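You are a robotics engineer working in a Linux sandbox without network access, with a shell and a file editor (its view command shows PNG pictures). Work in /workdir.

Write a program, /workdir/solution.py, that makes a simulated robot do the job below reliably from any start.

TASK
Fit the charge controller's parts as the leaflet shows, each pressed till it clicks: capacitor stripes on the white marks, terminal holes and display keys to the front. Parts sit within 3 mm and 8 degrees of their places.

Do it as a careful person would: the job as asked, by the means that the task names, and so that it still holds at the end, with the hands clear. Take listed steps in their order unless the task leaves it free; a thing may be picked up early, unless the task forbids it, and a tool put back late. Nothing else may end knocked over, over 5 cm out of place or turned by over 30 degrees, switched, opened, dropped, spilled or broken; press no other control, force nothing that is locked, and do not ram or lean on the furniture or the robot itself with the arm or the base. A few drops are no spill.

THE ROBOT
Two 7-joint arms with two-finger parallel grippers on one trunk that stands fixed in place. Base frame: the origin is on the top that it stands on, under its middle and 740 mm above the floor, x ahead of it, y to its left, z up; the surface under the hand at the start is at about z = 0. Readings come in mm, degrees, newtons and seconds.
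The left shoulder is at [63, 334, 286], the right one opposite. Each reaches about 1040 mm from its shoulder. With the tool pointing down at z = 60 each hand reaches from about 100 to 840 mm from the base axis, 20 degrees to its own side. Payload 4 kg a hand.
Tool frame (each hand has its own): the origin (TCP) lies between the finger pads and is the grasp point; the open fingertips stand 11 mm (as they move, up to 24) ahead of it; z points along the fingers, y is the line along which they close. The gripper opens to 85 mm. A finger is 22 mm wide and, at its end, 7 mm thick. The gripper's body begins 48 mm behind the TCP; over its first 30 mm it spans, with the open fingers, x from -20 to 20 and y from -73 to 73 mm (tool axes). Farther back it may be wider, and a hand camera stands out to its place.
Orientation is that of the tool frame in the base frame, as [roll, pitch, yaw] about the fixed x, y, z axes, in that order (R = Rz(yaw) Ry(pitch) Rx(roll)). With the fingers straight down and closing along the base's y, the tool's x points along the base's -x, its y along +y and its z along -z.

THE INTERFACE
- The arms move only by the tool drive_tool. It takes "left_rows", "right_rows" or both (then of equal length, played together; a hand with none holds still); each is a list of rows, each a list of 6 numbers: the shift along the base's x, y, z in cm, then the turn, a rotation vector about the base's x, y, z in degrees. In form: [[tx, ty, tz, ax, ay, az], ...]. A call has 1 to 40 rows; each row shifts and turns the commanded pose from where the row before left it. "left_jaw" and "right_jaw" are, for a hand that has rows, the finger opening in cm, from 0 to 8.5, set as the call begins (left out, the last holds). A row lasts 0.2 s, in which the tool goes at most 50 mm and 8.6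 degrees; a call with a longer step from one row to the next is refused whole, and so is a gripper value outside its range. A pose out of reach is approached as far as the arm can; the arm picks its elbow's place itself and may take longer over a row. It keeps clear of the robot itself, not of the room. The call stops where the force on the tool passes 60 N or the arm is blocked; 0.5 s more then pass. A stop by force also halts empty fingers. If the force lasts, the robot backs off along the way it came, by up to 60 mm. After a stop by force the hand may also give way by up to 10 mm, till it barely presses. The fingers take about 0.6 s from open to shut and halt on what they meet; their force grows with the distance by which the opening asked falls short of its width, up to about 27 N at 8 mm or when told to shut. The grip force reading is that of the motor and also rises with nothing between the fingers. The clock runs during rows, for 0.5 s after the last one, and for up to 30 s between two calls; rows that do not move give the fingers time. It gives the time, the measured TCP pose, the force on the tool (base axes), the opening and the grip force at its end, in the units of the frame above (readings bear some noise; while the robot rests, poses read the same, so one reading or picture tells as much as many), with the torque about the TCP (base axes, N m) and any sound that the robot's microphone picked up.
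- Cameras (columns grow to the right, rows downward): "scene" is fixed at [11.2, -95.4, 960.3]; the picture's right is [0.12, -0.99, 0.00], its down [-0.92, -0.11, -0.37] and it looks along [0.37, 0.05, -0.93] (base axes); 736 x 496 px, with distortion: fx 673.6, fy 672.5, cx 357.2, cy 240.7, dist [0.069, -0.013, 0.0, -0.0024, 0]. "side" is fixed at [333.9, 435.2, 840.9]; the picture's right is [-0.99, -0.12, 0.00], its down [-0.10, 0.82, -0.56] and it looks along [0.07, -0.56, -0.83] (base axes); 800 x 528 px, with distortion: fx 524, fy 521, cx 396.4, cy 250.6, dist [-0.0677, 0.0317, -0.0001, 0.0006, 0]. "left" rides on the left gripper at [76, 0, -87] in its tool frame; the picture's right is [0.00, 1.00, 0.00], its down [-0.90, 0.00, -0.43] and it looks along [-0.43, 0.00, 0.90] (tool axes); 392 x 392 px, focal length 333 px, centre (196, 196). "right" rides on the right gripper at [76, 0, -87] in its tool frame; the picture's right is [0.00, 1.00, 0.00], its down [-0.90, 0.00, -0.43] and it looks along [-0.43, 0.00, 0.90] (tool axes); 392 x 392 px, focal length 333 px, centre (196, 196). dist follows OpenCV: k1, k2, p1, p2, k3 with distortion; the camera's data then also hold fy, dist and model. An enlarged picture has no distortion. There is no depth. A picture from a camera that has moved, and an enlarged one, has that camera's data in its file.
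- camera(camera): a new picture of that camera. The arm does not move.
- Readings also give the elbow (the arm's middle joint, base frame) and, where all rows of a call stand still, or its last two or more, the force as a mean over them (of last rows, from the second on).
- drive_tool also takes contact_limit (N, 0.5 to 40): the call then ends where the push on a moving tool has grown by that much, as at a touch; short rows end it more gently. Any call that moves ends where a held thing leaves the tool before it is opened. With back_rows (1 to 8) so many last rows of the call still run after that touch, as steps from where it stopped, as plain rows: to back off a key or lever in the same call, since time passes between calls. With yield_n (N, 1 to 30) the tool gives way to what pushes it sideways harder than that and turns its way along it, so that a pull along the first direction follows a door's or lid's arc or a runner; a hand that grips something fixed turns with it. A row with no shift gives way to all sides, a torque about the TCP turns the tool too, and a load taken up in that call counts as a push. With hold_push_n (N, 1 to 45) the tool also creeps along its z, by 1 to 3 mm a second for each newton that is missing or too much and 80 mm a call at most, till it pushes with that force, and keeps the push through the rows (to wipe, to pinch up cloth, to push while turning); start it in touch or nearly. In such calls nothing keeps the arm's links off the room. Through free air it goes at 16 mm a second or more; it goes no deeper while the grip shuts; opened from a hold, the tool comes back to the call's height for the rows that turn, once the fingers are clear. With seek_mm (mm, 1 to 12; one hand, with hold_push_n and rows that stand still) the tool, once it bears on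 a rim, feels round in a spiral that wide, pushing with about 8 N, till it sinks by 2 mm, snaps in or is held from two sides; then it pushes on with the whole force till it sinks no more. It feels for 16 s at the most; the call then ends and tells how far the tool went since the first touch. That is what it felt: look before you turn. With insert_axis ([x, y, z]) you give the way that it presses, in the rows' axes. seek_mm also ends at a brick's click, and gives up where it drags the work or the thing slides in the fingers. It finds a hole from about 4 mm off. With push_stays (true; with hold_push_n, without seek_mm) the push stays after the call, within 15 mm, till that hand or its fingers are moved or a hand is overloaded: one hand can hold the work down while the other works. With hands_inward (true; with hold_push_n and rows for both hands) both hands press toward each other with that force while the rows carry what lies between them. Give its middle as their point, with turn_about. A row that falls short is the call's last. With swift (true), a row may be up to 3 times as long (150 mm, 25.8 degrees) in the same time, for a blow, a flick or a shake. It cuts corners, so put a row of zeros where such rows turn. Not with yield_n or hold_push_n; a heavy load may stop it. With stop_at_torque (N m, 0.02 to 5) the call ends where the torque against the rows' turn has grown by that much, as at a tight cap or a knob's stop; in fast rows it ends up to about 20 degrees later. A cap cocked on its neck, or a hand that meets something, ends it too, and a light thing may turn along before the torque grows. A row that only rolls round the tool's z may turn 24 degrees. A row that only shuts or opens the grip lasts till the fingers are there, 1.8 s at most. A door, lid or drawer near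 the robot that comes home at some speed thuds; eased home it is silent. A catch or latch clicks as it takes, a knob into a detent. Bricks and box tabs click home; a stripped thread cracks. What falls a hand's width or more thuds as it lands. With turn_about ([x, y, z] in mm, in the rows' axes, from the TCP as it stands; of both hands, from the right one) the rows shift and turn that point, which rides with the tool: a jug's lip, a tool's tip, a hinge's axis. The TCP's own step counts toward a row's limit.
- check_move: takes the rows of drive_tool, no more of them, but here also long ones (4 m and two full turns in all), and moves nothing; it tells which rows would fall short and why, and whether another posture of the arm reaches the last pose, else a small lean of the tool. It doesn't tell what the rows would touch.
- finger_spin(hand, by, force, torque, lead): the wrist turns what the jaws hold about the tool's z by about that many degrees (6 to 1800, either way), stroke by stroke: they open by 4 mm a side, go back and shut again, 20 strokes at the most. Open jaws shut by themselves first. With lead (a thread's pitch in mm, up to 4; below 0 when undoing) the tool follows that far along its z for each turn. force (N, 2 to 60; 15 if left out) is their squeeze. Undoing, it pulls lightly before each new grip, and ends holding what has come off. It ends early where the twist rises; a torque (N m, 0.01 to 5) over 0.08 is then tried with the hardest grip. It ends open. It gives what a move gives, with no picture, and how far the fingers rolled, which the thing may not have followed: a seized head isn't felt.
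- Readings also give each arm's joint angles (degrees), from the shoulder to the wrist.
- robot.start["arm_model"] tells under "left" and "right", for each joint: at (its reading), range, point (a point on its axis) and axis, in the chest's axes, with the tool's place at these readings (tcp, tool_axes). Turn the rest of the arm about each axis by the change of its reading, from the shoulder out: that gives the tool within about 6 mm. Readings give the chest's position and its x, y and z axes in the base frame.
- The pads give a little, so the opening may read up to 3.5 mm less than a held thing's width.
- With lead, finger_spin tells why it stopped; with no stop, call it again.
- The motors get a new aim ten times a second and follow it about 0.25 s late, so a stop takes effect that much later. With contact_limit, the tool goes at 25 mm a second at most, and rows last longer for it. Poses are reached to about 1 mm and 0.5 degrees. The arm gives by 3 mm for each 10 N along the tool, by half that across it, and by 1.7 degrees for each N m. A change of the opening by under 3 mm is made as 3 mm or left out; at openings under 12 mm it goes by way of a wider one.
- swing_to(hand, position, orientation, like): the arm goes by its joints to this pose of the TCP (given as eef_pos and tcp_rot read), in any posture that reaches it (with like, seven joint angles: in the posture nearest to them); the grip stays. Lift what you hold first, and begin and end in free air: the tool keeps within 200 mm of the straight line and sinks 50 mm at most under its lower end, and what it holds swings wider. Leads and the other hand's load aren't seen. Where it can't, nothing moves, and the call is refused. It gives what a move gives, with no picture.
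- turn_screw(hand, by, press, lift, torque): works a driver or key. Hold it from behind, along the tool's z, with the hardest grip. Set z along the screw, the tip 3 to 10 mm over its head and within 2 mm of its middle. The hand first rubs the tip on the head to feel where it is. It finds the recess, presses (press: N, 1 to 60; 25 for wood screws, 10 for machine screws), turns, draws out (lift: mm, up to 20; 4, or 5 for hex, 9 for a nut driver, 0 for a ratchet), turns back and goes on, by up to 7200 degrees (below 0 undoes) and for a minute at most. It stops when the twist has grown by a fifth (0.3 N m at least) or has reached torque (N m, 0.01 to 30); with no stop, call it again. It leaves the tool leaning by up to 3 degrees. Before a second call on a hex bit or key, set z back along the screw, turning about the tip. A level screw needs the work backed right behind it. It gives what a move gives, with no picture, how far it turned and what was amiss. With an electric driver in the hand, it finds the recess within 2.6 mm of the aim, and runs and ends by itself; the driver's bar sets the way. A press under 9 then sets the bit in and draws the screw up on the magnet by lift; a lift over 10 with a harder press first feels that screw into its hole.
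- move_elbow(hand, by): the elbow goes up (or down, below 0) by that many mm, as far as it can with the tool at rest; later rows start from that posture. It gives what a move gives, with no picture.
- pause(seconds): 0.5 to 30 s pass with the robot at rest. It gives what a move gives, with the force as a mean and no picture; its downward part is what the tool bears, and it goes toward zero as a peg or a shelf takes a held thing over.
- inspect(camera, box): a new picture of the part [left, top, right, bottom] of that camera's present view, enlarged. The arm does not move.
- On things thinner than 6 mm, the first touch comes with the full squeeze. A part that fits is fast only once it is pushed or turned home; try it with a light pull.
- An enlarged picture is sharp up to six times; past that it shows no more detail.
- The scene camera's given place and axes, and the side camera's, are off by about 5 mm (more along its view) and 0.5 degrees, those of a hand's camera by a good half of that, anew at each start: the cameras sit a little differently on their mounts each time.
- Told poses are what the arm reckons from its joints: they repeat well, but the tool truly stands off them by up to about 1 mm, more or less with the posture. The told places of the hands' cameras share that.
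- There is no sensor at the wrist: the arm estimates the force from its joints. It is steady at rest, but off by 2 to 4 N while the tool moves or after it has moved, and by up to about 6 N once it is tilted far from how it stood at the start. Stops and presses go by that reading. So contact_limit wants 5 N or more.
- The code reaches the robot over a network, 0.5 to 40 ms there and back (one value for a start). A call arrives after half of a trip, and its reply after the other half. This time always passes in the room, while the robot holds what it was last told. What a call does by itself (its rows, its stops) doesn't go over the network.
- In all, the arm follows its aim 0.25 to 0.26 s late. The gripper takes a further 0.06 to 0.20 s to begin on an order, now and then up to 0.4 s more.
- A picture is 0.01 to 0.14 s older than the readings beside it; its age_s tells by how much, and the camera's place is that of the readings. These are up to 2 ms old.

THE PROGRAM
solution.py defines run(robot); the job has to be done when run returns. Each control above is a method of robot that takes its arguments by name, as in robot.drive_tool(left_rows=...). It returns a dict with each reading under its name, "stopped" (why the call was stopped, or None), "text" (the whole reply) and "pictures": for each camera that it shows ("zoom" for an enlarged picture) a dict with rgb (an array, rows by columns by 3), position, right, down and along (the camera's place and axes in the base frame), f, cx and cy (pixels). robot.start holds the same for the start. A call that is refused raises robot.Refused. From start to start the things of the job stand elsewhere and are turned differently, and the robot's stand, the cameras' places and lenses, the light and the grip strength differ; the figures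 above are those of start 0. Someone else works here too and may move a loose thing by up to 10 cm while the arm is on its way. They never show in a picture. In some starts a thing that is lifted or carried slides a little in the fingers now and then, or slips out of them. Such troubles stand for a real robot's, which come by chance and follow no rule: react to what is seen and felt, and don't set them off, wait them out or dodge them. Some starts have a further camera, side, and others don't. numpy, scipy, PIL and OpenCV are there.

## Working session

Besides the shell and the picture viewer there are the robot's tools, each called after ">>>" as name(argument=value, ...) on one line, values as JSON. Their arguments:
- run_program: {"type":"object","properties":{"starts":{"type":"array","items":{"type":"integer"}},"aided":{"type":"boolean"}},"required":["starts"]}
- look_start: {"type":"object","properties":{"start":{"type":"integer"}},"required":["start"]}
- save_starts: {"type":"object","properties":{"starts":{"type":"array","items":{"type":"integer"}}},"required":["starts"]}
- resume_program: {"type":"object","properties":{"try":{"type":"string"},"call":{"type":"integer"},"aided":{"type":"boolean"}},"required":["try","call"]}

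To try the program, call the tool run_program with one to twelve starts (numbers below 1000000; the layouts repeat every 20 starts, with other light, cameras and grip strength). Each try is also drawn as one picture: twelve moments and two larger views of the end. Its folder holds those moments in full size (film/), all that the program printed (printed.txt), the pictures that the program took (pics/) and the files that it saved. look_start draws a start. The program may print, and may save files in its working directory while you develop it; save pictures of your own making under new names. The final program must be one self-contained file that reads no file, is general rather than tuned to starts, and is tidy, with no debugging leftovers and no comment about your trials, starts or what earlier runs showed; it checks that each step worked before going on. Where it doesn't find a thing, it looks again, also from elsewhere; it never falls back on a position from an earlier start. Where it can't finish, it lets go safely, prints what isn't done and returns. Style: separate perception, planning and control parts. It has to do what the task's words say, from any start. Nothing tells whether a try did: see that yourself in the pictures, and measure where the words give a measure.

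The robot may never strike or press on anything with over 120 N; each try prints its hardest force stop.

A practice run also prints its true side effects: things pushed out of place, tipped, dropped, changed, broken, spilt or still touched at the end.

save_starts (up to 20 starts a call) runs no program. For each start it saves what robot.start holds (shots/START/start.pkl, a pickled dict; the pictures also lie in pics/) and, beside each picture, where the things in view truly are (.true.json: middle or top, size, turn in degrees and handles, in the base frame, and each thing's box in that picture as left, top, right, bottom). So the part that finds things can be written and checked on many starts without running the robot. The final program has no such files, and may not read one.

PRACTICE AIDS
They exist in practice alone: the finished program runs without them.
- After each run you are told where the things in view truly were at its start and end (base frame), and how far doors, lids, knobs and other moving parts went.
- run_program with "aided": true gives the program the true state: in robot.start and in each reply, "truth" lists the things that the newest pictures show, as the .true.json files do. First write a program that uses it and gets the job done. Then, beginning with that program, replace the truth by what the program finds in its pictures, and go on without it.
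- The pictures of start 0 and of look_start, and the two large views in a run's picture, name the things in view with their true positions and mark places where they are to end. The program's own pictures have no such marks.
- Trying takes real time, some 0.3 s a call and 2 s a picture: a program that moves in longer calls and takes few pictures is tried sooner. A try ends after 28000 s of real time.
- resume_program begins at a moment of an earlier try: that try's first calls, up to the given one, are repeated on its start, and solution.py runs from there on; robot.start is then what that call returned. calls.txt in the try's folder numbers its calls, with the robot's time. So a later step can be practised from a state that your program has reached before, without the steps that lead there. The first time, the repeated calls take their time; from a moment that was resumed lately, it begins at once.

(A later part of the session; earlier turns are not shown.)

>>> run_program(starts=[78,79,80,81,82,83,84,85,86,87,88,89], aided=true)

```text
start 78: the program ran to its end; ended at 2905 s after 984 calls; force stops 0; side effects: none; picture: runs/022_start78/film.png
truly, at the start (base frame, mm): red fuse middle [330.0, -347.0, 15.0], turned -66.0 degrees; yellow fuse middle [263.0, 197.0, 15.0], turned -89.0 degrees; buzzer middle [310.0, -301.0, 15.0], turned -66.0 degrees; display module middle [401.0, -370.0, 14.0], turned -66.0 degrees; green terminal block middle [264.0, 147.0, 15.0], turned 91.0 degrees; grey terminal block middle [318.0, 198.0, 15.0], turned -89.0 degrees; blue terminal block middle [263.0, 247.0, 15.0], turned -89.0 degrees; menu knob middle [351.0, -392.0, 20.0], turned -66.0 degrees; relay middle [318.0, 248.0, 21.0], turned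 -89.0 degrees; relay middle [319.0, 148.0, 21.0], turned 91.0 degrees; ring choke middle [360.0, -279.0, 24.0], turned -66.0 degrees; heat sink middle [431.0, -302.0, 25.0], turned -66.0 degrees; heat sink middle [451.0, -348.0, 25.0], turned -66.0 degrees; capacitor middle [373.0, 249.0, 25.0], turned -89.0 degrees; capacitor middle [373.0, 199.0, 25.0], turned 91.0 degrees; capacitor middle [411.0, -256.0, 25.0], turned -66.0 degrees
truly, at the end (base frame, mm): red fuse middle [295.0, -65.0, 43.0], turned 90.0 degrees; yellow fuse middle [295.0, -93.0, 43.0], turned -90.0 degrees; buzzer middle [37.0, -129.0, 7.0], turned -149.0 degrees; display module middle [401.0, -370.0, 14.0], turned -66.0 degrees; green terminal block middle [264.0, 147.0, 15.0], turned 91.0 degrees; grey terminal block middle [318.0, 198.0, 15.0], turned -89.0 degrees; blue terminal block middle [263.0, 247.0, 15.0], turned -89.0 degrees; menu knob middle [351.0, -392.0, 20.0], turned -66.0 degrees; relay middle [318.0, 248.0, 21.0], turned -89.0 degrees; relay middle [319.0, 148.0, 21.0], turned 91.0 degrees; ring choke middle [360.0, -279.0, 24.0], turned -66.0 degrees; heat sink middle [431.0, -302.0, 25.0], turned -66.0 degrees; heat sink middle [451.0, -348.0, 25.0], turned -66.0 degrees; capacitor middle [373.0, 249.0, 25.0], turned -89.0 degrees; capacitor middle [373.0, 199.0, 25.0], turned 91.0 degrees; capacitor middle [411.0, -256.0, 25.0], turned -66.0 degrees
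rate 0.25
inject red fuse [ 331. -346.   88.]
red fuse: it slipped out of the fingers
inject yellow fuse [281.  35. 124.]
yellow fuse: it slipped out of the fingers
yellow fuse: it slipped out of the fingers
inject buzzer [ 305. -234.  125.]
buzzer: it slipped out of the fingers
buzzer: it is not between the fingers
Stopped: it is nowhere to be seen.
Not fitted: buzzer, display module, green terminal block, grey terminal block, blue terminal block, menu knob, relay, relay, ring choke, heat sink, heat sink, capacitor, capacitor, capacitor.
clicked 2 rim 4 calls 983 refused 1

start 79: the program ran to its end; ended at 807 s after 453 calls; force stops 0; side effects: none; picture: runs/022_start79/film.png
truly, at the start (base frame, mm): red fuse middle [340.0, -290.0, 15.0], turned -116.0 degrees; yellow fuse middle [325.0, 174.0, 15.0], turned -70.0 degrees; buzzer middle [362.0, -245.0, 15.0], turned -116.0 degrees; display module middle [367.0, -359.0, 14.0], turned -116.0 degrees; green terminal block middle [341.0, 127.0, 15.0], turned 110.0 degrees; grey terminal block middle [376.0, 193.0, 15.0], turned -70.0 degrees; blue terminal block middle [308.0, 222.0, 15.0], turned -70.0 degrees; menu knob middle [317.0, -335.0, 20.0], turned -116.0 degrees; relay middle [360.0, 240.0, 21.0], turned -70.0 degrees; relay middle [393.0, 146.0, 21.0], turned 110.0 degrees; ring choke middle [411.0, -269.0, 24.0], turned -116.0 degrees; heat sink middle [438.0, -339.0, 25.0], turned -116.0 degrees; heat sink middle [416.0, -383.0, 25.0], turned -116.0 degrees; capacitor middle [411.0, 258.0, 25.0], turned -70.0 degrees; capacitor middle [428.0, 211.0, 25.0], turned 110.0 degrees; capacitor middle [460.0, -294.0, 25.0], turned -116.0 degrees
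truly, at the end (base frame, mm): red fuse middle [295.0, -65.0, 43.0], turned -90.0 degrees; yellow fuse middle [295.0, -94.0, 43.0], turned -90.0 degrees; buzzer middle [295.0, -118.0, 33.0], turned -90.0 degrees; display module middle [337.0, -123.0, 40.0], turned -90.0 degrees; green terminal block middle [295.0, 21.0, 43.0], turned -90.0 degrees; grey terminal block middle [295.0, -6.0, 43.0], turned -90.0 degrees; blue terminal block middle [295.0, -33.0, 43.0], turned -90.0 degrees; menu knob middle [295.0, -142.0, 48.0], turned -136.0 degrees; relay middle [337.0, 13.0, 39.0], turned -90.0 degrees; relay middle [337.0, -29.0, 39.0], turned -90.0 degrees; ring choke middle [337.0, -71.0, 42.0], turned -90.0 degrees; heat sink middle [377.0, -85.0, 43.0], turned -90.0 degrees; heat sink middle [377.0, -127.0, 43.0], turned -90.0 degrees; capacitor middle [377.0, 19.0, 43.0], turned -90.0 degrees; capacitor middle [377.0, -12.0, 43.0], turned -90.0 degrees; capacitor middle [377.0, -43.0, 43.0], turned -90.0 degrees
rate 0
menu knob: it has turned in the fingers
All parts are fitted.
clicked 16 rim 11 calls 453 refused 0

start 80: the program ran to its end; ended at 712 s after 406 calls; force stops 0; side effects: none; picture: runs/022_start80/film.png
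truly, at the start (base frame, mm): red fuse middle [362.0, -282.0, 15.0], turned -90.0 degrees; yellow fuse middle [326.0, 175.0, 15.0], turned -81.0 degrees; buzzer middle [362.0, -232.0, 15.0], turned -90.0 degrees; display module middle [418.0, -331.0, 14.0], turned -90.0 degrees; green terminal block middle [333.0, 126.0, 15.0], turned 99.0 degrees; grey terminal block middle [380.0, 183.0, 15.0], turned -81.0 degrees; blue terminal block middle [318.0, 225.0, 15.0], turned -81.0 degrees; menu knob middle [363.0, -332.0, 20.0], turned -90.0 degrees; relay middle [373.0, 233.0, 21.0], turned -81.0 degrees; relay middle [388.0, 134.0, 21.0], turned 99.0 degrees; ring choke middle [417.0, -231.0, 24.0], turned -90.0 degrees; heat sink middle [472.0, -281.0, 25.0], turned -90.0 degrees; heat sink middle [473.0, -331.0, 25.0], turned -90.0 degrees; capacitor middle [427.0, 241.0, 25.0], turned -81.0 degrees; capacitor middle [434.0, 192.0, 25.0], turned 99.0 degrees; capacitor middle [472.0, -231.0, 25.0], turned -90.0 degrees
truly, at the end (base frame, mm): red fuse middle [295.0, -65.0, 43.0], turned 90.0 degrees; yellow fuse middle [295.0, -94.0, 43.0], turned -90.0 degrees; buzzer middle [295.0, -118.0, 33.0], turned -90.0 degrees; display module middle [337.0, -123.0, 40.0], turned -90.0 degrees; green terminal block middle [295.0, 20.0, 43.0], turned -90.0 degrees; grey terminal block middle [295.0, -6.0, 43.0], turned -90.0 degrees; blue terminal block middle [295.0, -33.0, 43.0], turned -90.0 degrees; menu knob middle [295.0, -142.0, 48.0], turned 90.0 degrees; relay middle [337.0, 12.0, 39.0], turned -90.0 degrees; relay middle [337.0, -30.0, 39.0], turned -90.0 degrees; ring choke middle [337.0, -72.0, 42.0], turned 90.0 degrees; heat sink middle [377.0,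 -85.0, 43.0], turned -90.0 degrees; heat sink middle [377.0, -127.0, 43.0], turned -90.0 degrees; capacitor middle [377.0, 18.0, 43.0], turned -90.0 degrees; capacitor middle [377.0, -13.0, 43.0], turned -90.0 degrees; capacitor middle [377.0, -43.0, 43.0], turned -90.0 degrees
rate 0
All parts are fitted.
clicked 16 rim 15 calls 406 refused 0

start 81: the program ran to its end; ended at 698 s after 406 calls; force stops 0; side effects: none; picture: runs/022_start81/film.png
truly, at the start (base frame, mm): red fuse middle [247.0, -295.0, 15.0], turned -116.0 degrees; yellow fuse middle [180.0, 197.0, 15.0], turned -88.0 degrees; buzzer middle [269.0, -250.0, 15.0], turned -116.0 degrees; display module middle [274.0, -364.0, 14.0], turned -116.0 degrees; green terminal block middle [182.0, 147.0, 15.0], turned 92.0 degrees; grey terminal block middle [235.0, 198.0, 15.0], turned -88.0 degrees; blue terminal block middle [179.0, 247.0, 15.0], turned -88.0 degrees; menu knob middle [224.0, -339.0, 20.0], turned -116.0 degrees; relay middle [234.0, 248.0, 21.0], turned -88.0 degrees; relay middle [237.0, 148.0, 21.0], turned 92.0 degrees; ring choke middle [318.0, -274.0, 24.0], turned -116.0 degrees; heat sink middle [345.0, -344.0, 25.0], turned -116.0 degrees; heat sink middle [323.0, -388.0, 25.0], turned -116.0 degrees; capacitor middle [289.0, 250.0, 25.0], turned -88.0 degrees; capacitor middle [290.0, 200.0, 25.0], turned 92.0 degrees; capacitor middle [367.0, -299.0, 25.0], turned -116.0 degrees
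truly, at the end (base frame, mm): red fuse middle [295.0, -65.0, 43.0], turned -90.0 degrees; yellow fuse middle [295.0, -94.0, 43.0], turned -90.0 degrees; buzzer middle [295.0, -119.0, 33.0], turned -91.0 degrees; display module middle [337.0, -123.0, 40.0], turned -90.0 degrees; green terminal block middle [295.0, 21.0, 43.0], turned -90.0 degrees; grey terminal block middle [295.0, -7.0, 43.0], turned -90.0 degrees; blue terminal block middle [295.0, -34.0, 43.0], turned -91.0 degrees; menu knob middle [295.0, -143.0, 48.0], turned -90.0 degrees; relay middle [337.0, 12.0, 39.0], turned -90.0 degrees; relay middle [337.0, -30.0, 39.0], turned -90.0 degrees; ring choke middle [337.0, -71.0, 42.0], turned -90.0 degrees; heat sink middle [377.0, -85.0, 43.0], turned -90.0 degrees; heat sink middle [377.0, -127.0, 43.0], turned -90.0 degrees; capacitor middle [377.0, 18.0, 43.0], turned -90.0 degrees; capacitor middle [377.0, -12.0, 43.0], turned -89.0 degrees; capacitor middle [377.0, -44.0, 43.0], turned -91.0 degrees
rate 0
All parts are fitted.
clicked 16 rim 13 calls 406 refused 0

start 82: the program ran to its end; ended at 4936 s after 1589 calls; force stops 0; side effects: none; picture: runs/022_start82/film.png
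truly, at the start (base frame, mm): red fuse middle [348.0, -311.0, 15.0], turned -73.0 degrees; yellow fuse middle [337.0, 192.0, 15.0], turned -109.0 degrees; buzzer middle [334.0, -263.0, 15.0], turned -73.0 degrees; display module middle [415.0, -343.0, 14.0], turned -73.0 degrees; green terminal block middle [321.0, 145.0, 15.0], turned 71.0 degrees; grey terminal block middle [389.0, 174.0, 15.0], turned -109.0 degrees; blue terminal block middle [353.0, 239.0, 15.0], turned -109.0 degrees; menu knob middle [363.0, -359.0, 20.0], turned -73.0 degrees; relay middle [405.0, 222.0, 21.0], turned -109.0 degrees; relay middle [373.0, 127.0, 21.0], turned 71.0 degrees; ring choke middle [386.0, -247.0, 24.0], turned -73.0 degrees; heat sink middle [453.0, -279.0, 25.0], turned -73.0 degrees; heat sink middle [468.0, -327.0, 25.0], turned -73.0 degrees; capacitor middle [457.0, 204.0, 25.0], turned -109.0 degrees; capacitor middle [441.0, 157.0, 25.0], turned 71.0 degrees; capacitor middle [439.0, -231.0, 25.0], turned -73.0 degrees
truly, at the end (base frame, mm): red fuse middle [295.0, -65.0, 43.0], turned 90.0 degrees; yellow fuse middle [295.0, -94.0, 43.0], turned -90.0 degrees; buzzer middle [349.0, -147.0, 37.0], turned 1.0 degrees; display module middle [415.0, -343.0, 14.0], turned -73.0 degrees; green terminal block middle [321.0, 145.0, 15.0], turned 71.0 degrees; grey terminal block middle [389.0, 174.0, 15.0], turned -109.0 degrees; blue terminal block middle [353.0, 239.0, 15.0], turned -109.0 degrees; menu knob middle [363.0, -359.0, 20.0], turned -73.0 degrees; relay middle [405.0, 222.0, 21.0], turned -109.0 degrees; relay middle [373.0, 127.0, 21.0], turned 71.0 degrees; ring choke middle [386.0, -247.0, 24.0], turned -73.0 degrees; heat sink middle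 [453.0, -279.0, 25.0], turned -73.0 degrees; heat sink middle [468.0, -327.0, 25.0], turned -73.0 degrees; capacitor middle [457.0, 204.0, 25.0], turned -109.0 degrees; capacitor middle [441.0, 157.0, 25.0], turned 71.0 degrees; capacitor middle [439.0, -231.0, 25.0], turned -73.0 degrees
rate 0.25
inject yellow fuse [338. 193.  46.]
yellow fuse: it slipped out of the fingers
inject buzzer [ 299. -130.  125.]
buzzer: it slipped out of the fingers
buzzer: the fingers did not get hold of it
buzzer: the fingers did not get hold of it
buzzer: the fingers met something
buzzer: the fingers did not get hold of it
buzzer: the fingers did not get hold of it
buzzer: the fingers did not get hold of it
buzzer: the fingers did not get hold of it
buzzer: it slipped out of the fingers
buzzer: the fingers did not get hold of it
buzzer: the fingers did not get hold of it
buzzer: the fingers did not get hold of it
buzzer: the fingers did not get hold of it
buzzer: the fingers did not get hold of it
buzzer: there is no way to take it up
buzzer: it is not between the fingers
buzzer: the fingers did not get hold of it
buzzer: the fingers did not get hold of it
buzzer: the fingers did not get hold of it
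buzzer: the fingers did not get hold of it
buzzer: the fingers did not get hold of it
buzzer: the fingers did not get hold of it
buzzer: the fingers did not get hold of it
Stopped: it could not be fitted.
Not fitted: buzzer, display module, green terminal block, grey terminal block, blue terminal block, menu knob, relay, relay, ring choke, heat sink, heat sink, capacitor, capacitor, capacitor.
clicked 2 rim 5 calls 1589 refused 0

start 83: the program ran to its end; ended at 717 s after 410 calls; force stops 0; side effects: none; picture: runs/022_start83/film.png
truly, at the start (base frame, mm): red fuse middle [373.0, -288.0, 15.0], turned -88.0 degrees; yellow fuse middle [289.0, 224.0, 15.0], turned -99.0 degrees; buzzer middle [371.0, -239.0, 15.0], turned -88.0 degrees; display module middle [430.0, -336.0, 14.0], turned -88.0 degrees; green terminal block middle [282.0, 174.0, 15.0], turned 81.0 degrees; grey terminal block middle [343.0, 216.0, 15.0], turned -99.0 degrees; blue terminal block middle [297.0, 273.0, 15.0], turned -99.0 degrees; menu knob middle [375.0, -338.0, 20.0], turned -88.0 degrees; relay middle [351.0, 265.0, 21.0], turned -99.0 degrees; relay middle [336.0, 166.0, 21.0], turned 81.0 degrees; ring choke middle [426.0, -237.0, 24.0], turned -88.0 degrees; heat sink middle [483.0, -284.0, 25.0], turned -88.0 degrees; heat sink middle [485.0, -334.0, 25.0], turned -88.0 degrees; capacitor middle [405.0, 257.0, 25.0], turned -99.0 degrees; capacitor middle [398.0, 207.0, 25.0], turned 81.0 degrees; capacitor middle [481.0, -234.0, 25.0], turned -88.0 degrees
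truly, at the end (base frame, mm): red fuse middle [295.0, -65.0, 43.0], turned -90.0 degrees; yellow fuse middle [295.0, -94.0, 43.0], turned 90.0 degrees; buzzer middle [295.0, -118.0, 33.0], turned -90.0 degrees; display module middle [337.0, -123.0, 40.0], turned -91.0 degrees; green terminal block middle [295.0, 21.0, 43.0], turned -90.0 degrees; grey terminal block middle [295.0, -6.0, 43.0], turned -90.0 degrees; blue terminal block middle [295.0, -33.0, 43.0], turned -90.0 degrees; menu knob middle [295.0, -142.0, 48.0], turned 90.0 degrees; relay middle [337.0, 13.0, 39.0], turned -90.0 degrees; relay middle [337.0, -29.0, 39.0], turned -90.0 degrees; ring choke middle [337.0, -71.0, 42.0], turned 90.0 degrees; heat sink middle [377.0, -85.0, 43.0], turned -90.0 degrees; heat sink middle [377.0, -127.0, 43.0], turned -90.0 degrees; capacitor middle [377.0, 19.0, 43.0], turned -90.0 degrees; capacitor middle [377.0, -12.0, 43.0], turned -90.0 degrees; capacitor middle [377.0, -43.0, 43.0], turned -90.0 degrees
rate 0
All parts are fitted.
clicked 16 rim 16 calls 410 refused 0

start 84: the program ran to its end; ended at 2497 s after 997 calls; force stops 1, the hardest at 60 N; side effects: none; picture: runs/022_start84/film.png
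truly, at the start (base frame, mm): red fuse middle [278.0, -289.0, 15.0], turned -121.0 degrees; yellow fuse middle [336.0, 197.0, 15.0], turned -75.0 degrees; buzzer middle [303.0, -246.0, 15.0], turned -121.0 degrees; display module middle [299.0, -360.0, 14.0], turned -121.0 degrees; green terminal block middle [349.0, 149.0, 15.0], turned 105.0 degrees; grey terminal block middle [389.0, 211.0, 15.0], turned -75.0 degrees; blue terminal block middle [324.0, 245.0, 15.0], turned -75.0 degrees; menu knob middle [252.0, -332.0, 20.0], turned -121.0 degrees; relay middle [377.0, 259.0, 21.0], turned -75.0 degrees; relay middle [402.0, 162.0, 21.0], turned 105.0 degrees; ring choke middle [351.0, -274.0, 24.0], turned -121.0 degrees; heat sink middle [372.0, -345.0, 25.0], turned -121.0 degrees; heat sink middle [346.0, -388.0, 25.0], turned -121.0 degrees; capacitor middle [430.0, 273.0, 25.0], turned -75.0 degrees; capacitor middle [443.0, 225.0, 25.0], turned 105.0 degrees; capacitor middle [398.0, -302.0, 25.0], turned -121.0 degrees
truly, at the end (base frame, mm): red fuse middle [295.0, -65.0, 43.0], turned -90.0 degrees; yellow fuse middle [295.0, -94.0, 43.0], turned -90.0 degrees; buzzer middle [295.0, -118.0, 33.0], turned -90.0 degrees; display module middle [337.0, -123.0, 40.0], turned -90.0 degrees; green terminal block middle [295.0, 20.0, 43.0], turned -90.0 degrees; grey terminal block middle [295.0, -6.0, 43.0], turned -89.0 degrees; blue terminal block middle [295.0, -34.0, 43.0], turned -90.0 degrees; menu knob middle [295.0, -143.0, 48.0], turned -90.0 degrees; relay middle [337.0, 12.0, 39.0], turned -90.0 degrees; relay middle [337.0, -30.0, 39.0], turned -90.0 degrees; ring choke middle [337.0, -72.0, 42.0], turned -90.0 degrees; heat sink middle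 [377.0, -86.0, 43.0], turned -90.0 degrees; heat sink middle [377.0, -127.0, 43.0], turned -90.0 degrees; capacitor middle [377.0, 18.0, 43.0], turned -90.0 degrees; capacitor middle [377.0, -13.0, 43.0], turned -90.0 degrees; capacitor middle [377.0, -44.0, 43.0], turned -90.0 degrees
rate 0.25
inject grey terminal block [325.  59. 125.]
grey terminal block: it slipped out of the fingers
grey terminal block: it is not between the fingers
inject relay [403. 160.  98.]
relay: it slipped out of the fingers
inject heat sink [376. -92. 125.]
heat sink: it slipped out of the fingers
566 {'the right forearm leant on something, up to 41 N': '', 'head pan, tilt': [-9.9, 60.7]}
heat sink: the arm was stopped on its way
567 {'the right forearm leant on something, up to 11 N': '', 'head pan, tilt': [-9.9, 60.7]}
inject capacitor [375.  17. 125.]
capacitor: it slipped out of the fingers
inject capacitor [ 164. -159.   89.]
capacitor: it slipped out of the fingers
inject capacitor [381. -86. 125.]
capacitor: it slipped out of the fingers
All parts are fitted.
clicked 16 rim 10 calls 996 refused 1

start 85: the program ran to its end; ended at 1612 s after 785 calls; force stops 0; side effects: none; picture: runs/022_start85/film.png
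truly, at the start (base frame, mm): red fuse middle [241.0, -295.0, 15.0], turned -89.0 degrees; yellow fuse middle [261.0, 199.0, 15.0], turned -91.0 degrees; buzzer middle [240.0, -245.0, 15.0], turned -89.0 degrees; display module middle [296.0, -344.0, 14.0], turned -89.0 degrees; green terminal block middle [260.0, 149.0, 15.0], turned 89.0 degrees; grey terminal block middle [316.0, 198.0, 15.0], turned -91.0 degrees; blue terminal block middle [262.0, 249.0, 15.0], turned -91.0 degrees; menu knob middle [241.0, -345.0, 20.0], turned -89.0 degrees; relay middle [317.0, 248.0, 21.0], turned -91.0 degrees; relay middle [315.0, 148.0, 21.0], turned 89.0 degrees; ring choke middle [295.0, -244.0, 24.0], turned -89.0 degrees; heat sink middle [351.0, -293.0, 25.0], turned -89.0 degrees; heat sink middle [351.0, -343.0, 25.0], turned -89.0 degrees; capacitor middle [372.0, 247.0, 25.0], turned -91.0 degrees; capacitor middle [371.0, 197.0, 25.0], turned 89.0 degrees; capacitor middle [350.0, -243.0, 25.0], turned -89.0 degrees
truly, at the end (base frame, mm): red fuse middle [295.0, -66.0, 43.0], turned -90.0 degrees; yellow fuse middle [295.0, -94.0, 43.0], turned -90.0 degrees; buzzer middle [295.0, -118.0, 33.0], turned -90.0 degrees; display module middle [337.0, -123.0, 40.0], turned -90.0 degrees; green terminal block middle [295.0, 21.0, 43.0], turned -90.0 degrees; grey terminal block middle [295.0, -6.0, 43.0], turned -90.0 degrees; blue terminal block middle [295.0, -33.0, 43.0], turned -90.0 degrees; menu knob middle [295.0, -142.0, 48.0], turned -88.0 degrees; relay middle [337.0, 13.0, 39.0], turned -90.0 degrees; relay middle [337.0, -29.0, 39.0], turned -90.0 degrees; ring choke middle [337.0, -71.0, 42.0], turned 90.0 degrees; heat sink middle [377.0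, -85.0, 43.0], turned 90.0 degrees; heat sink middle [377.0, -127.0, 43.0], turned -90.0 degrees; capacitor middle [377.0, 19.0, 43.0], turned -90.0 degrees; capacitor middle [377.0, -12.0, 43.0], turned -90.0 degrees; capacitor middle [377.0, -43.0, 43.0], turned -90.0 degrees
rate 0.25
red fuse: it slipped out of the fingers
red fuse: the arm was stopped on its way up
grey terminal block: it slipped out of the fingers
grey terminal block: the fingers met something
grey terminal block: the fingers met something
menu knob: it is not between the fingers
inject heat sink [ 351. -292.   53.]
heat sink: it slipped out of the fingers
inject heat sink [ 370. -185.  124.]
heat sink: it slipped out of the fingers
heat sink: it slipped out of the fingers
All parts are fitted.
clicked 16 rim 24 calls 776 refused 9

start 86: the program ran to its end; ended at 1441 s after 707 calls; force stops 0; side effects: none; picture: runs/022_start86/film.png
truly, at the start (base frame, mm): red fuse middle [268.0, -286.0, 15.0], turned -86.0 degrees; yellow fuse middle [338.0, 191.0, 15.0], turned -99.0 degrees; buzzer middle [265.0, -236.0, 15.0], turned -86.0 degrees; display module middle [326.0, -333.0, 14.0], turned -86.0 degrees; green terminal block middle [330.0, 141.0, 15.0], turned 81.0 degrees; grey terminal block middle [393.0, 182.0, 15.0], turned -99.0 degrees; blue terminal block middle [346.0, 240.0, 15.0], turned -99.0 degrees; menu knob middle [271.0, -336.0, 20.0], turned -86.0 degrees; relay middle [400.0, 232.0, 21.0], turned -99.0 degrees; relay middle [385.0, 133.0, 21.0], turned 81.0 degrees; ring choke middle [320.0, -233.0, 24.0], turned -86.0 degrees; heat sink middle [378.0, -279.0, 25.0], turned -86.0 degrees; heat sink middle [381.0, -329.0, 25.0], turned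 -86.0 degrees; capacitor middle [455.0, 223.0, 25.0], turned -99.0 degrees; capacitor middle [447.0, 174.0, 25.0], turned 81.0 degrees; capacitor middle [374.0, -229.0, 25.0], turned -86.0 degrees
truly, at the end (base frame, mm): red fuse middle [295.0, -65.0, 43.0], turned -90.0 degrees; yellow fuse middle [295.0, -94.0, 43.0], turned 90.0 degrees; buzzer middle [295.0, -118.0, 33.0], turned -91.0 degrees; display module middle [337.0, -123.0, 40.0], turned -90.0 degrees; green terminal block middle [295.0, 21.0, 43.0], turned -90.0 degrees; grey terminal block middle [295.0, -6.0, 43.0], turned -90.0 degrees; blue terminal block middle [295.0, -33.0, 43.0], turned -90.0 degrees; menu knob middle [295.0, -142.0, 48.0], turned -90.0 degrees; relay middle [337.0, 13.0, 39.0], turned -90.0 degrees; relay middle [337.0, -29.0, 39.0], turned -90.0 degrees; ring choke middle [337.0, -71.0, 42.0], turned 91.0 degrees; heat sink middle [377.0, -85.0, 43.0], turned -90.0 degrees; heat sink middle [377.0, -127.0, 43.0], turned -90.0 degrees; capacitor middle [377.0, 19.0, 43.0], turned -90.0 degrees; capacitor middle [377.0, -12.0, 43.0], turned -90.0 degrees; capacitor middle [377.0, -43.0, 43.0], turned -90.0 degrees
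rate 0.25
inject buzzer [ 281. -172.  124.]
buzzer: it slipped out of the fingers
inject display module [ 325. -334.   43.]
display module: it slipped out of the fingers
inject heat sink [ 378. -283.  132.]
heat sink: it slipped out of the fingers
inject heat sink [ 377. -155.  125.]
heat sink: it slipped out of the fingers
inject capacitor [385.   6. 125.]
capacitor: it slipped out of the fingers
All parts are fitted.
clicked 16 rim 12 calls 698 refused 9

start 87: the program ran to its end; ended at 1530 s after 281 calls; force stops 0; side effects: pressed on wallx- with the arm or base; picture: runs/022_start87/film.png
truly, at the start (base frame, mm): red fuse middle [282.0, -303.0, 15.0], turned -124.0 degrees; yellow fuse middle [332.0, 160.0, 15.0], turned -51.0 degrees; buzzer middle [309.0, -261.0, 15.0], turned -124.0 degrees; display module middle [300.0, -375.0, 14.0], turned -124.0 degrees; green terminal block middle [363.0, 121.0, 15.0], turned 129.0 degrees; grey terminal block middle [375.0, 194.0, 15.0], turned -51.0 degrees; blue terminal block middle [301.0, 199.0, 15.0], turned -51.0 degrees; menu knob middle [254.0, -345.0, 20.0], turned -124.0 degrees; relay middle [344.0, 233.0, 21.0], turned -51.0 degrees; relay middle [406.0, 155.0, 21.0], turned 129.0 degrees; ring choke middle [355.0, -292.0, 24.0], turned -124.0 degrees; heat sink middle [373.0, -364.0, 25.0], turned -124.0 degrees; heat sink middle [345.0, -406.0, 25.0], turned -124.0 degrees; capacitor middle [387.0, 267.0, 25.0], turned -51.0 degrees; capacitor middle [418.0, 228.0, 25.0], turned 129.0 degrees; capacitor middle [401.0, -322.0, 25.0], turned -124.0 degrees
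truly, at the end (base frame, mm): red fuse middle [295.0, -65.0, 43.0], turned -90.0 degrees; yellow fuse middle [295.0, -94.0, 43.0], turned -90.0 degrees; buzzer middle [295.0, -118.0, 33.0], turned -90.0 degrees; display module middle [337.0, -123.0, 40.0], turned -90.0 degrees; green terminal block middle [295.0, 21.0, 43.0], turned -90.0 degrees; grey terminal block middle [295.0, -6.0, 43.0], turned -90.0 degrees; blue terminal block middle [323.0, -84.0, 37.0], turned 12.0 degrees; menu knob middle [254.0, -345.0, 20.0], turned -124.0 degrees; relay middle [344.0, 233.0, 21.0], turned -51.0 degrees; relay middle [406.0, 155.0, 21.0], turned 129.0 degrees; ring choke middle [355.0, -292.0, 24.0], turned -124.0 degrees; heat sink middle [373.0, -364.0, 25.0], turned -124.0 degrees; heat sink middle [345.0, -406.0, 25.0], turned -124.0 degrees; capacitor middle [387.0, 267.0, 25.0], turned -51.0 degrees; capacitor middle [418.0, 228.0, 25.0], turned 129.0 degrees; capacitor middle [401.0, -322.0, 25.0], turned -124.0 degrees
'the right upper arm leant on something, up to 57 N': ''}
blue terminal block: the arm was stopped on its way
262 {'the right upper arm leant on something, up to 57 N': ''}
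blue terminal block: the arm was stopped on its way
263 {'the right upper arm leant on something, up to 55 N': ''}
blue terminal block: the arm was stopped on its way
264 {'the right upper arm leant on something, up to 82 N': ''}
blue terminal block: the arm was stopped on its way
265 {'the right upper arm leant on something, up to 76 N': ''}
blue terminal block: the arm was stopped on its way
266 {'the right upper arm leant on something, up to 54 N': ''}
blue terminal block: the arm was stopped on its way
267 {'the right upper arm leant on something, up to 69 N': ''}
blue terminal block: the arm was stopped on its way
268 {'the right upper arm leant on something, up to 146 N': ''}
blue terminal block: the arm was stopped on its way
269 {'the right upper arm leant on something, up to 45 N': ''}
blue terminal block: the arm was stopped on its way
270 {'the right upper arm leant on something, up to 66 N': ''}
blue terminal block: the arm was stopped on its way
271 {'the right upper arm leant on something, up to 54 N': ''}
blue terminal block: the arm was stopped on its way
272 {'the right upper arm leant on something, up to 80 N': ''}
blue terminal block: the arm was stopped on its way
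273 {'the right upper arm leant on something, up to 56 N': ''}
blue terminal block: the arm was stopped on its way
274 {'the right upper arm leant on something, up to 81 N': ''}
blue terminal block: the arm was stopped on its way
275 {'the right upper arm leant on something, up to 30 N': ''}
blue terminal block: the arm was stopped on its way
276 {'the right upper arm leant on something, up to 51 N': ''}
blue terminal block: the arm was stopped on its way
277 {'the right upper arm leant on something, up to 38 N': ''}
blue terminal block: the arm was stopped on its way
278 {'the right upper arm leant on something, up to 61 N': ''}
blue terminal block: the arm was stopped on its way
279 {'the right upper arm leant on something, up to 68 N': ''}
blue terminal block: the arm was stopped on its way
Stopped: it could not be fitted.
280 {'the right upper arm leant on something, up to 20 N': ''}
281 {'the right upper arm leant on something, up to 6 N': ''}
Not fitted: blue terminal block, menu knob, relay, relay, ring choke, heat sink, heat sink, capacitor, capacitor, capacitor.
clicked 6 rim 6 calls 281 refused 0

start 88: the program ran to its end; ended at 3588 s after 1568 calls; force stops 0; side effects: none; picture: runs/022_start88/film.png
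truly, at the start (base frame, mm): red fuse middle [260.0, -310.0, 15.0], turned -104.0 degrees; yellow fuse middle [312.0, 169.0, 15.0], turned -84.0 degrees; buzzer middle [272.0, -262.0, 15.0], turned -104.0 degrees; display module middle [301.0, -372.0, 14.0], turned -104.0 degrees; green terminal block middle [317.0, 119.0, 15.0], turned 96.0 degrees; grey terminal block middle [367.0, 174.0, 15.0], turned -84.0 degrees; blue terminal block middle [308.0, 219.0, 15.0], turned -84.0 degrees; menu knob middle [248.0, -359.0, 20.0], turned -104.0 degrees; relay middle [362.0, 224.0, 21.0], turned -84.0 degrees; relay middle [372.0, 125.0, 21.0], turned 96.0 degrees; ring choke middle [325.0, -275.0, 24.0], turned -104.0 degrees; heat sink middle [367.0, -336.0, 25.0], turned -104.0 degrees; heat sink middle [355.0, -385.0, 25.0], turned -104.0 degrees; capacitor middle [417.0, 230.0, 25.0], turned -84.0 degrees; capacitor middle [422.0, 180.0, 25.0], turned 96.0 degrees; capacitor middle [378.0, -288.0, 25.0], turned -104.0 degrees
truly, at the end (base frame, mm): red fuse middle [295.0, -66.0, 43.0], turned 90.0 degrees; yellow fuse middle [295.0, -94.0, 43.0], turned -90.0 degrees; buzzer middle [295.0, -118.0, 33.0], turned 87.0 degrees; display module middle [337.0, -123.0, 40.0], turned -90.0 degrees; green terminal block middle [295.0, 20.0, 43.0], turned -91.0 degrees; grey terminal block middle [295.0, -6.0, 43.0], turned -90.0 degrees; blue terminal block middle [295.0, -33.0, 43.0], turned -90.0 degrees; menu knob middle [295.0, -142.0, 48.0], turned -90.0 degrees; relay middle [337.0, 12.0, 39.0], turned -90.0 degrees; relay middle [337.0, -30.0, 39.0], turned -90.0 degrees; ring choke middle [337.0, -72.0, 42.0], turned -90.0 degrees; heat sink middle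 [377.0, -85.0, 43.0], turned -90.0 degrees; heat sink middle [377.0, -127.0, 43.0], turned -90.0 degrees; capacitor middle [377.0, 18.0, 43.0], turned -90.0 degrees; capacitor middle [377.0, -13.0, 43.0], turned -90.0 degrees; capacitor middle [377.0, -44.0, 43.0], turned -94.0 degrees
rate 0.25
inject red fuse [ 263. -302.  125.]
red fuse: it slipped out of the fingers
inject buzzer [ 291. -149.  125.]
buzzer: it slipped out of the fingers
buzzer: it slipped out of the fingers
inject buzzer [ 154. -150.  124.]
buzzer: it slipped out of the fingers
inject buzzer [ 164. -125.  125.]
buzzer: it slipped out of the fingers
buzzer: it slipped out of the fingers
buzzer: the fingers met something
buzzer: it does not stand in its seat
inject buzzer [ 296. -129.  125.]
buzzer: it slipped out of the fingers
buzzer: it slipped out of the fingers
display module: it slipped out of the fingers
inject display module [194. -34.  36.]
display module: it slipped out of the fingers
inject green terminal block [316. 106. 125.]
green terminal block: it slipped out of the fingers
green terminal block: it is not between the fingers
inject blue terminal block [298.   7. 125.]
blue terminal block: it slipped out of the fingers
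inject capacitor [ 380. -284.  125.]
capacitor: it slipped out of the fingers
All parts are fitted.
clicked 16 rim 34 calls 1550 refused 18

start 89: the program ran to its end; ended at 1140 s after 580 calls; force stops 0; side effects: none; picture: runs/022_start89/film.png
truly, at the start (base frame, mm): red fuse middle [276.0, -321.0, 15.0], turned -75.0 degrees; yellow fuse middle [328.0, 203.0, 15.0], turned -85.0 degrees; buzzer middle [263.0, -273.0, 15.0], turned -75.0 degrees; display module middle [341.0, -356.0, 14.0], turned -75.0 degrees; green terminal block middle [332.0, 153.0, 15.0], turned 95.0 degrees; grey terminal block middle [383.0, 208.0, 15.0], turned -85.0 degrees; blue terminal block middle [324.0, 253.0, 15.0], turned -85.0 degrees; menu knob middle [288.0, -370.0, 20.0], turned -75.0 degrees; relay middle [378.0, 258.0, 21.0], turned -85.0 degrees; relay middle [387.0, 158.0, 21.0], turned 95.0 degrees; ring choke middle [316.0, -259.0, 24.0], turned -75.0 degrees; heat sink middle [382.0, -294.0, 25.0], turned -75.0 degrees; heat sink middle [395.0, -342.0, 25.0], turned -75.0 degrees; capacitor middle [433.0, 262.0, 25.0], turned -85.0 degrees; capacitor middle [438.0, 212.0, 25.0], turned 95.0 degrees; capacitor middle [370.0, -245.0, 25.0], turned -75.0 degrees
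truly, at the end (base frame, mm): red fuse middle [295.0, -65.0, 43.0], turned 90.0 degrees; yellow fuse middle [295.0, -94.0, 43.0], turned -90.0 degrees; buzzer middle [295.0, -118.0, 33.0], turned -90.0 degrees; display module middle [337.0, -123.0, 40.0], turned -90.0 degrees; green terminal block middle [295.0, 21.0, 43.0], turned -90.0 degrees; grey terminal block middle [295.0, -6.0, 43.0], turned -90.0 degrees; blue terminal block middle [295.0, -33.0, 43.0], turned -90.0 degrees; menu knob middle [295.0, -142.0, 48.0], turned 90.0 degrees; relay middle [337.0, 13.0, 39.0], turned -90.0 degrees; relay middle [337.0, -29.0, 39.0], turned -90.0 degrees; ring choke middle [337.0, -71.0, 42.0], turned -90.0 degrees; heat sink middle [377.0, -85.0, 43.0], turned -90.0 degrees; heat sink middle [377.0, -127.0, 43.0], turned 90.0 degrees; capacitor middle [377.0, 19.0, 43.0], turned -90.0 degrees; capacitor middle [377.0, -12.0, 43.0], turned -91.0 degrees; capacitor middle [377.0, -43.0, 43.0], turned -90.0 degrees
rate 0.25
inject relay [342.  44. 125.]
relay: it slipped out of the fingers
ring choke: it slipped out of the fingers
All parts are fitted.
clicked 16 rim 7 calls 580 refused 0
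```

```bash
cd /workdir; grep -n "leant" runs/022_start87/log.txt | head -2 | cut -c1-60; n=$(grep -n "leant" runs/022_start87/log.txt | head -1 | cut -d: -f1); sed -n "$((n-22)),$((n+6))p" runs/022_start87/log.txt | cut -c1-330; echo; n=$(grep -n "leant" runs/022_start84/log.txt | head -1 | cut -d: -f1); sed -n "$((n-9)),$((n+5))p" runs/022_start84/log.txt | cut -c1-330
```

```text
332:   #237 502.6 r [344.9, -156.4, 134.1] [176.2, -36.1, 10
335:   #238 527.9 r [343.9, -155.7, 134.0] [176.3, -36.2, 10
fixture board [ 0.44 -0.11  0.15  0.    0.01 -0.03] 0.83
   #220 434.0 l [368.1, 200.7, 243.1] [179.8, -20.0, -44.8] F[0.5, -1.0, 0.4] op 85.0/0.0 E341.0 SWING to [368.3 200.6 243.2] like [ 14.  -3.   0. 126. -16.  40.  41.] got [ 15.  -3.   2. 126. -16.  41.  43.] E[38.0, 341.0, 706.0]  
   #221 camera left aim-cam [-0.09 -0.14  0.07  0.05 -0.02 -0.04] bias [ 1.39  0.04 -0.44]
fixture left tray [ 0.05 -0.29  0.01 -0.   -0.    0.02] 0.89
   #222 438.0 l [289.2, 30.4, 231.0] [179.9, -20.1, -45.0] F[0.2, 0.9, 0.5] op 85.0/0.0 E319.0 SWING to [288.9  30.3 231.1] like [ 56.   3.   0. 123.   7.  35. -16.] got [ 52.   2.  -4. 123.   6.  34. -15.] E[75.0, 319.0, 706.1]  
   #223 camera left aim-cam [-0.05 -0.07  0.04  0.12  0.05 -0.08] bias [ 1.38  0.   -0.41]
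sighting [324.41 -83.05  41.45]
   #224 442.4 l [293.5, 172.1, 226.1] [-171.9, -6.4, -67.9] F[-0.5, -0.1, 0.3] op 85.0/0.1 E354.9 SWING to [292.9 171.8 226. ] like [ 39.  -4.   0. 128.   5.  47.  25.] got [ 42.  -4.   4. 128.   6.  47.  26.] E[39.9, 354.9, 705.0]  
   #225 446.2 l [298.5, 319.7, 220.7] [179.9, -0.2, -89.9] F[-0.7, 0.8, 0.8] op 85.0/0.0 E339.1 SWING to [298.6 320.  220.4] like [  4.  -3.   0. 127.  -0.  56.  86.] got [ 10.  -3.   8. 127.   0.  56.  87.] E[39.1, 339.1, 705.9]  
   #226 449.2 r [295.9, -208.4, 171.4] [-179.0, -12.2, -48.5] F[1.3, -0.3, -1.5] op 85.0/0.1 E-310.0 SWING to [ 295.8 -208.9  171. ] like [  42.    6.   -0.  131.   18.   43. -103.] got [  38.    5.   -3.  132.   18.   43. -103.] E[94.1, -310.0, 705.0]  
   #227 452.6 r [292.9, -81.9, 125.2] [-180.0, -24.7, -0.1] F[-0.6, -0.5, -2.4] op 85.0/0.0 E-179.0 SWING to [292.8 -82.5 125.1] like [ 99.  22.  39. 135.  28.  18. -89.] got [100.  21.  42. 137.  28.  18. -88.] E[40.0, -179.0, 678.0]  
   #228 inspect right aim-cam [-0.17 -0.22 -0.11  0.14  0.05 -0.01] bias [ 1.02 -0.53 -0.08]
   #229 456.2 r [344.9, -82.3, 124.9] [-179.9, 9.9, 0.1] F[0.9, 0.6, -0.5] op 85.0/0.1 E-213.9 SWING to [344.5 -82.5 125.1] like [ 37.  29.  -0. 107.  -7.  53. -32.] got [ 37.  28.   1. 108.  -8.  52. -30.] E[223.8, -213.9, 655.9]  
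   #230 inspect right aim-cam [ 0.09  0.16 -0.24  0.07  0.11 -0.07] bias [ 1.07 -0.58 -0.09]
   #231 460.2 r [323.4, -61.1, 125.5] [180.0, 9.9, 90.1] F[0.5, 0.5, 0.0] op 85.0/0.1 E-184.0 SWING to [323.4 -61.4 125.1] like [ 51.  29.   0. 107.   8.  52.  34.] got [ 49.  28.  -2. 108.   9.  52.  33.] E[195.0, -184.0, 656.9]  
   #232 inspect right aim-cam [ 0.13  0.41  0.29 -0.    0.15 -0.02] bias [ 1.04 -0.54 -0.14]
   #233 465.1 r [302.9, -82.8, 125.1] [-179.8, 10.0, 179.9] F[0.9, 0.7, -1.6] op 85.0/0.0 E-231.9 SWING to [302.3 -82.5 125.1] like [ 53.  18.  -0. 126.  16.  31. 114.] got [ 51.  18.  -1. 126.  17.  31. 113.] E[145.1, -231.9, 686.0]  
   #234 inspect right aim-cam [-0.51  0.11 -0.07 -0.08 -0.01  0.01] bias [ 0.94 -0.56 -0.07]
loose [324.69 -88.94  37.09] 91.13 11.09 0.69 1.08 0.56 0.80 0.04
plan None right 40.00 38.84 20.00 22.72 [182.65  95.37   6.5 ]
   #235 495.6 r [302.0, -82.2, 340.0] [179.9, 10.1, 179.9] F[-0.3, 0.7, -1.5] op 85.0/0.0 E-331.9   
   #236 500.1 r [387.9, -190.2, 228.5] [154.9, -6.9, 111.6] F[0.6, 0.8, -0.6] op 85.0/0.0 E-327.2 SWING to [ 388.  -189.7  228.6] like [-38.  -1. -51. 130. -23.  29. 115.] got [-32.  -2. -45. 130. -24.  28. 115.] E[41.9, -327.2, 705.9]  
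   #237 502.6 r [344.9, -156.4, 134.1] [176.2, -36.1, 103.9] F[1.0, -0.2, 0.2] op 85.0/0.1 E-484.1 SWING to [ 335.9 -149.4  125.1] like [-38.  39. -51. 130. -23.  29. 115.] got [-38.  35. -50. 129. -21.  29. 115.] E[243.0, -484.1, 632.0] stopped (right hand): the arm was blocked (upper arm on something outside); the commanded po
TROUBLE the arm was stopped on its way
plan None right 40.00 38.84 20.00 22.72 [182.65  95.37   6.5 ]
   #238 527.9 r [343.9, -155.7, 134.0] [176.3, -36.2, 103.8] F[0.5, -1.1, 0.3] op 85.0/0.1 E-484.1 SWING to [ 335.9 -149.4  125.1] like [-38.  39. -51. 130. -23.  29. 115.] got [-38.  35. -50. 129. -21.  29. 114.] E[243.0, -484.1, 632.0] stopped (right hand): the arm was blocked (upper arm on something outside); the commanded po
TROUBLE the arm was stopped on its way
plan None right 40.00 38.84 20.00 22.72 [182.65  95.37   6.5 ]
   #239 552.9 r [343.5, -155.7, 133.7] [176.3, -36.3, 103.9] F[0.5, -0.1, -1.2] op 85.0/0.1 E-475.9 SWING to [ 335.9 -149.4  125.1] like [-38.  39. -51. 130. -23.  29. 115.] got [-37.  34. -48. 129. -24.  30. 118.] E[243.1, -475.9, 635.8] stopped (right hand): the arm was blocked (upper arm on something outside); the commanded p

   #561 1421.3 r [494.5, -315.8, 231.2] [179.9, -20.0, 44.9] F[-0.9, 0.1, 0.0] op 85.2/0.0 E-352.8 SWING to [ 494.  -315.9  231.5] like [ -9.  14.   0. 110. -22.  47.  68.] got [-10.  14.  -0. 109. -22.  47.  68.] E[158.8, -352.8, 694.0]  {'head pan, tilt': [-9.9, 60.7]}
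   #562 camera right aim-cam [-0.05 -0.24 -0.12  0.02  0.1   0.1 ] bias [-0.65 -0.75 -0.83]
sighting [ 439.74 -118.94    3.07]
sighting [ 488.56 -120.88    4.29]
   #563 1425.3 r [225.9, -273.8, 226.3] [-179.9, -5.1, 45.2] F[0.8, -1.5, 0.8] op 85.2/0.0 E-368.1 SWING to [ 226.4 -273.4  226.1] like [ 16. -17.  -0. 136.  -3.  56.  31.] got [ 15. -17.   1. 136.  -3.  56.  33.] E[-57.2, -368.1, 688.1]  {'head pan, tilt': [-9.9, 60.7]}
   #564 camera right aim-cam [-0.37 -0.14 -0.13  0.09  0.09  0.09] bias [-0.59 -0.78 -0.85]
sighting [ 283.65 -169.39   12.61]
sighting [ -32.33 -439.93    0.31]
   #565 1428.1 r [226.1, -273.7, 340.4] [-179.9, -5.1, 45.2] F[-0.9, -1.9, -1.1] op 85.2/0.0 E-378.0   {'head pan, tilt': [-9.9, 60.7]}
   #566 1430.5 r [213.2, -426.0, 394.9] [175.6, -28.2, 37.7] F[-0.8, -1.2, -0.8] op 85.2/0.1 E-381.0 SWING to [  99.6 -555.2  355.7] like [  2. -58.  71. 110.   2.  82.  89.] got [ 10. -40.  36. 114.   0.  82.  60.] E[-203.0, -381.0, 609.9] stopped (right hand): the force on the tool passed its limit at 60 N (the readings are fr
TROUBLE the arm was stopped on its way
   #567 1439.5 r [300.8, -349.4, 221.1] [-179.9, 0.1, -89.9] F[-2.2, -1.2, 0.5] op 85.2/0.0 E-333.9 SWING to [ 300.5 -349.3  220.9] like [ -3.  -3.  -0. 127.   0.  56. -87.] got [ -4.  -3.   1. 127.  -0.  56. -85.] E[40.0, -333.9, 705.8]  {'the right forearm leant on something, up to 11 N': '', 'head pan, tilt': [-9.9, 60.7]}
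   #568 1443.5 l [314.2, 131.9, 241.2] [-172.0, -6.1, -67.8] F[0.4, 0.0, -0.7] op 85.2/0.1 E333.1 SWING to [314.5 131.8 241.1] like [ 43.   1.   0. 120.   6.  51.  21.] got [ 23.   1. -20. 120.   6.  50.  21.] E[67.2, 333.1, 707.2]  {'head pan, tilt': [-9.9, 60.7]}
   #569 1446.1 l [330.6, -53.6, 261.0] [-179.8, -19.8, -45.1] F[-1.1, -0.6, -0.9] op 85.2/0.0 E260.8 SWING to [330.7 -53.2 261. ] like [ 58.  13.  -0. 105.   6.  43. -17.] got [ 54.  12.  -4. 105.   8.  44. -17.] E[116.1, 260.8, 697.2]  {'head pan, tilt': [-9.9, 60.7]}
   #570 camera left aim-cam [-0.18  0.19  0.    0.05  0.    0.06] bias [ 0.18 -1.43 -0.31]
```

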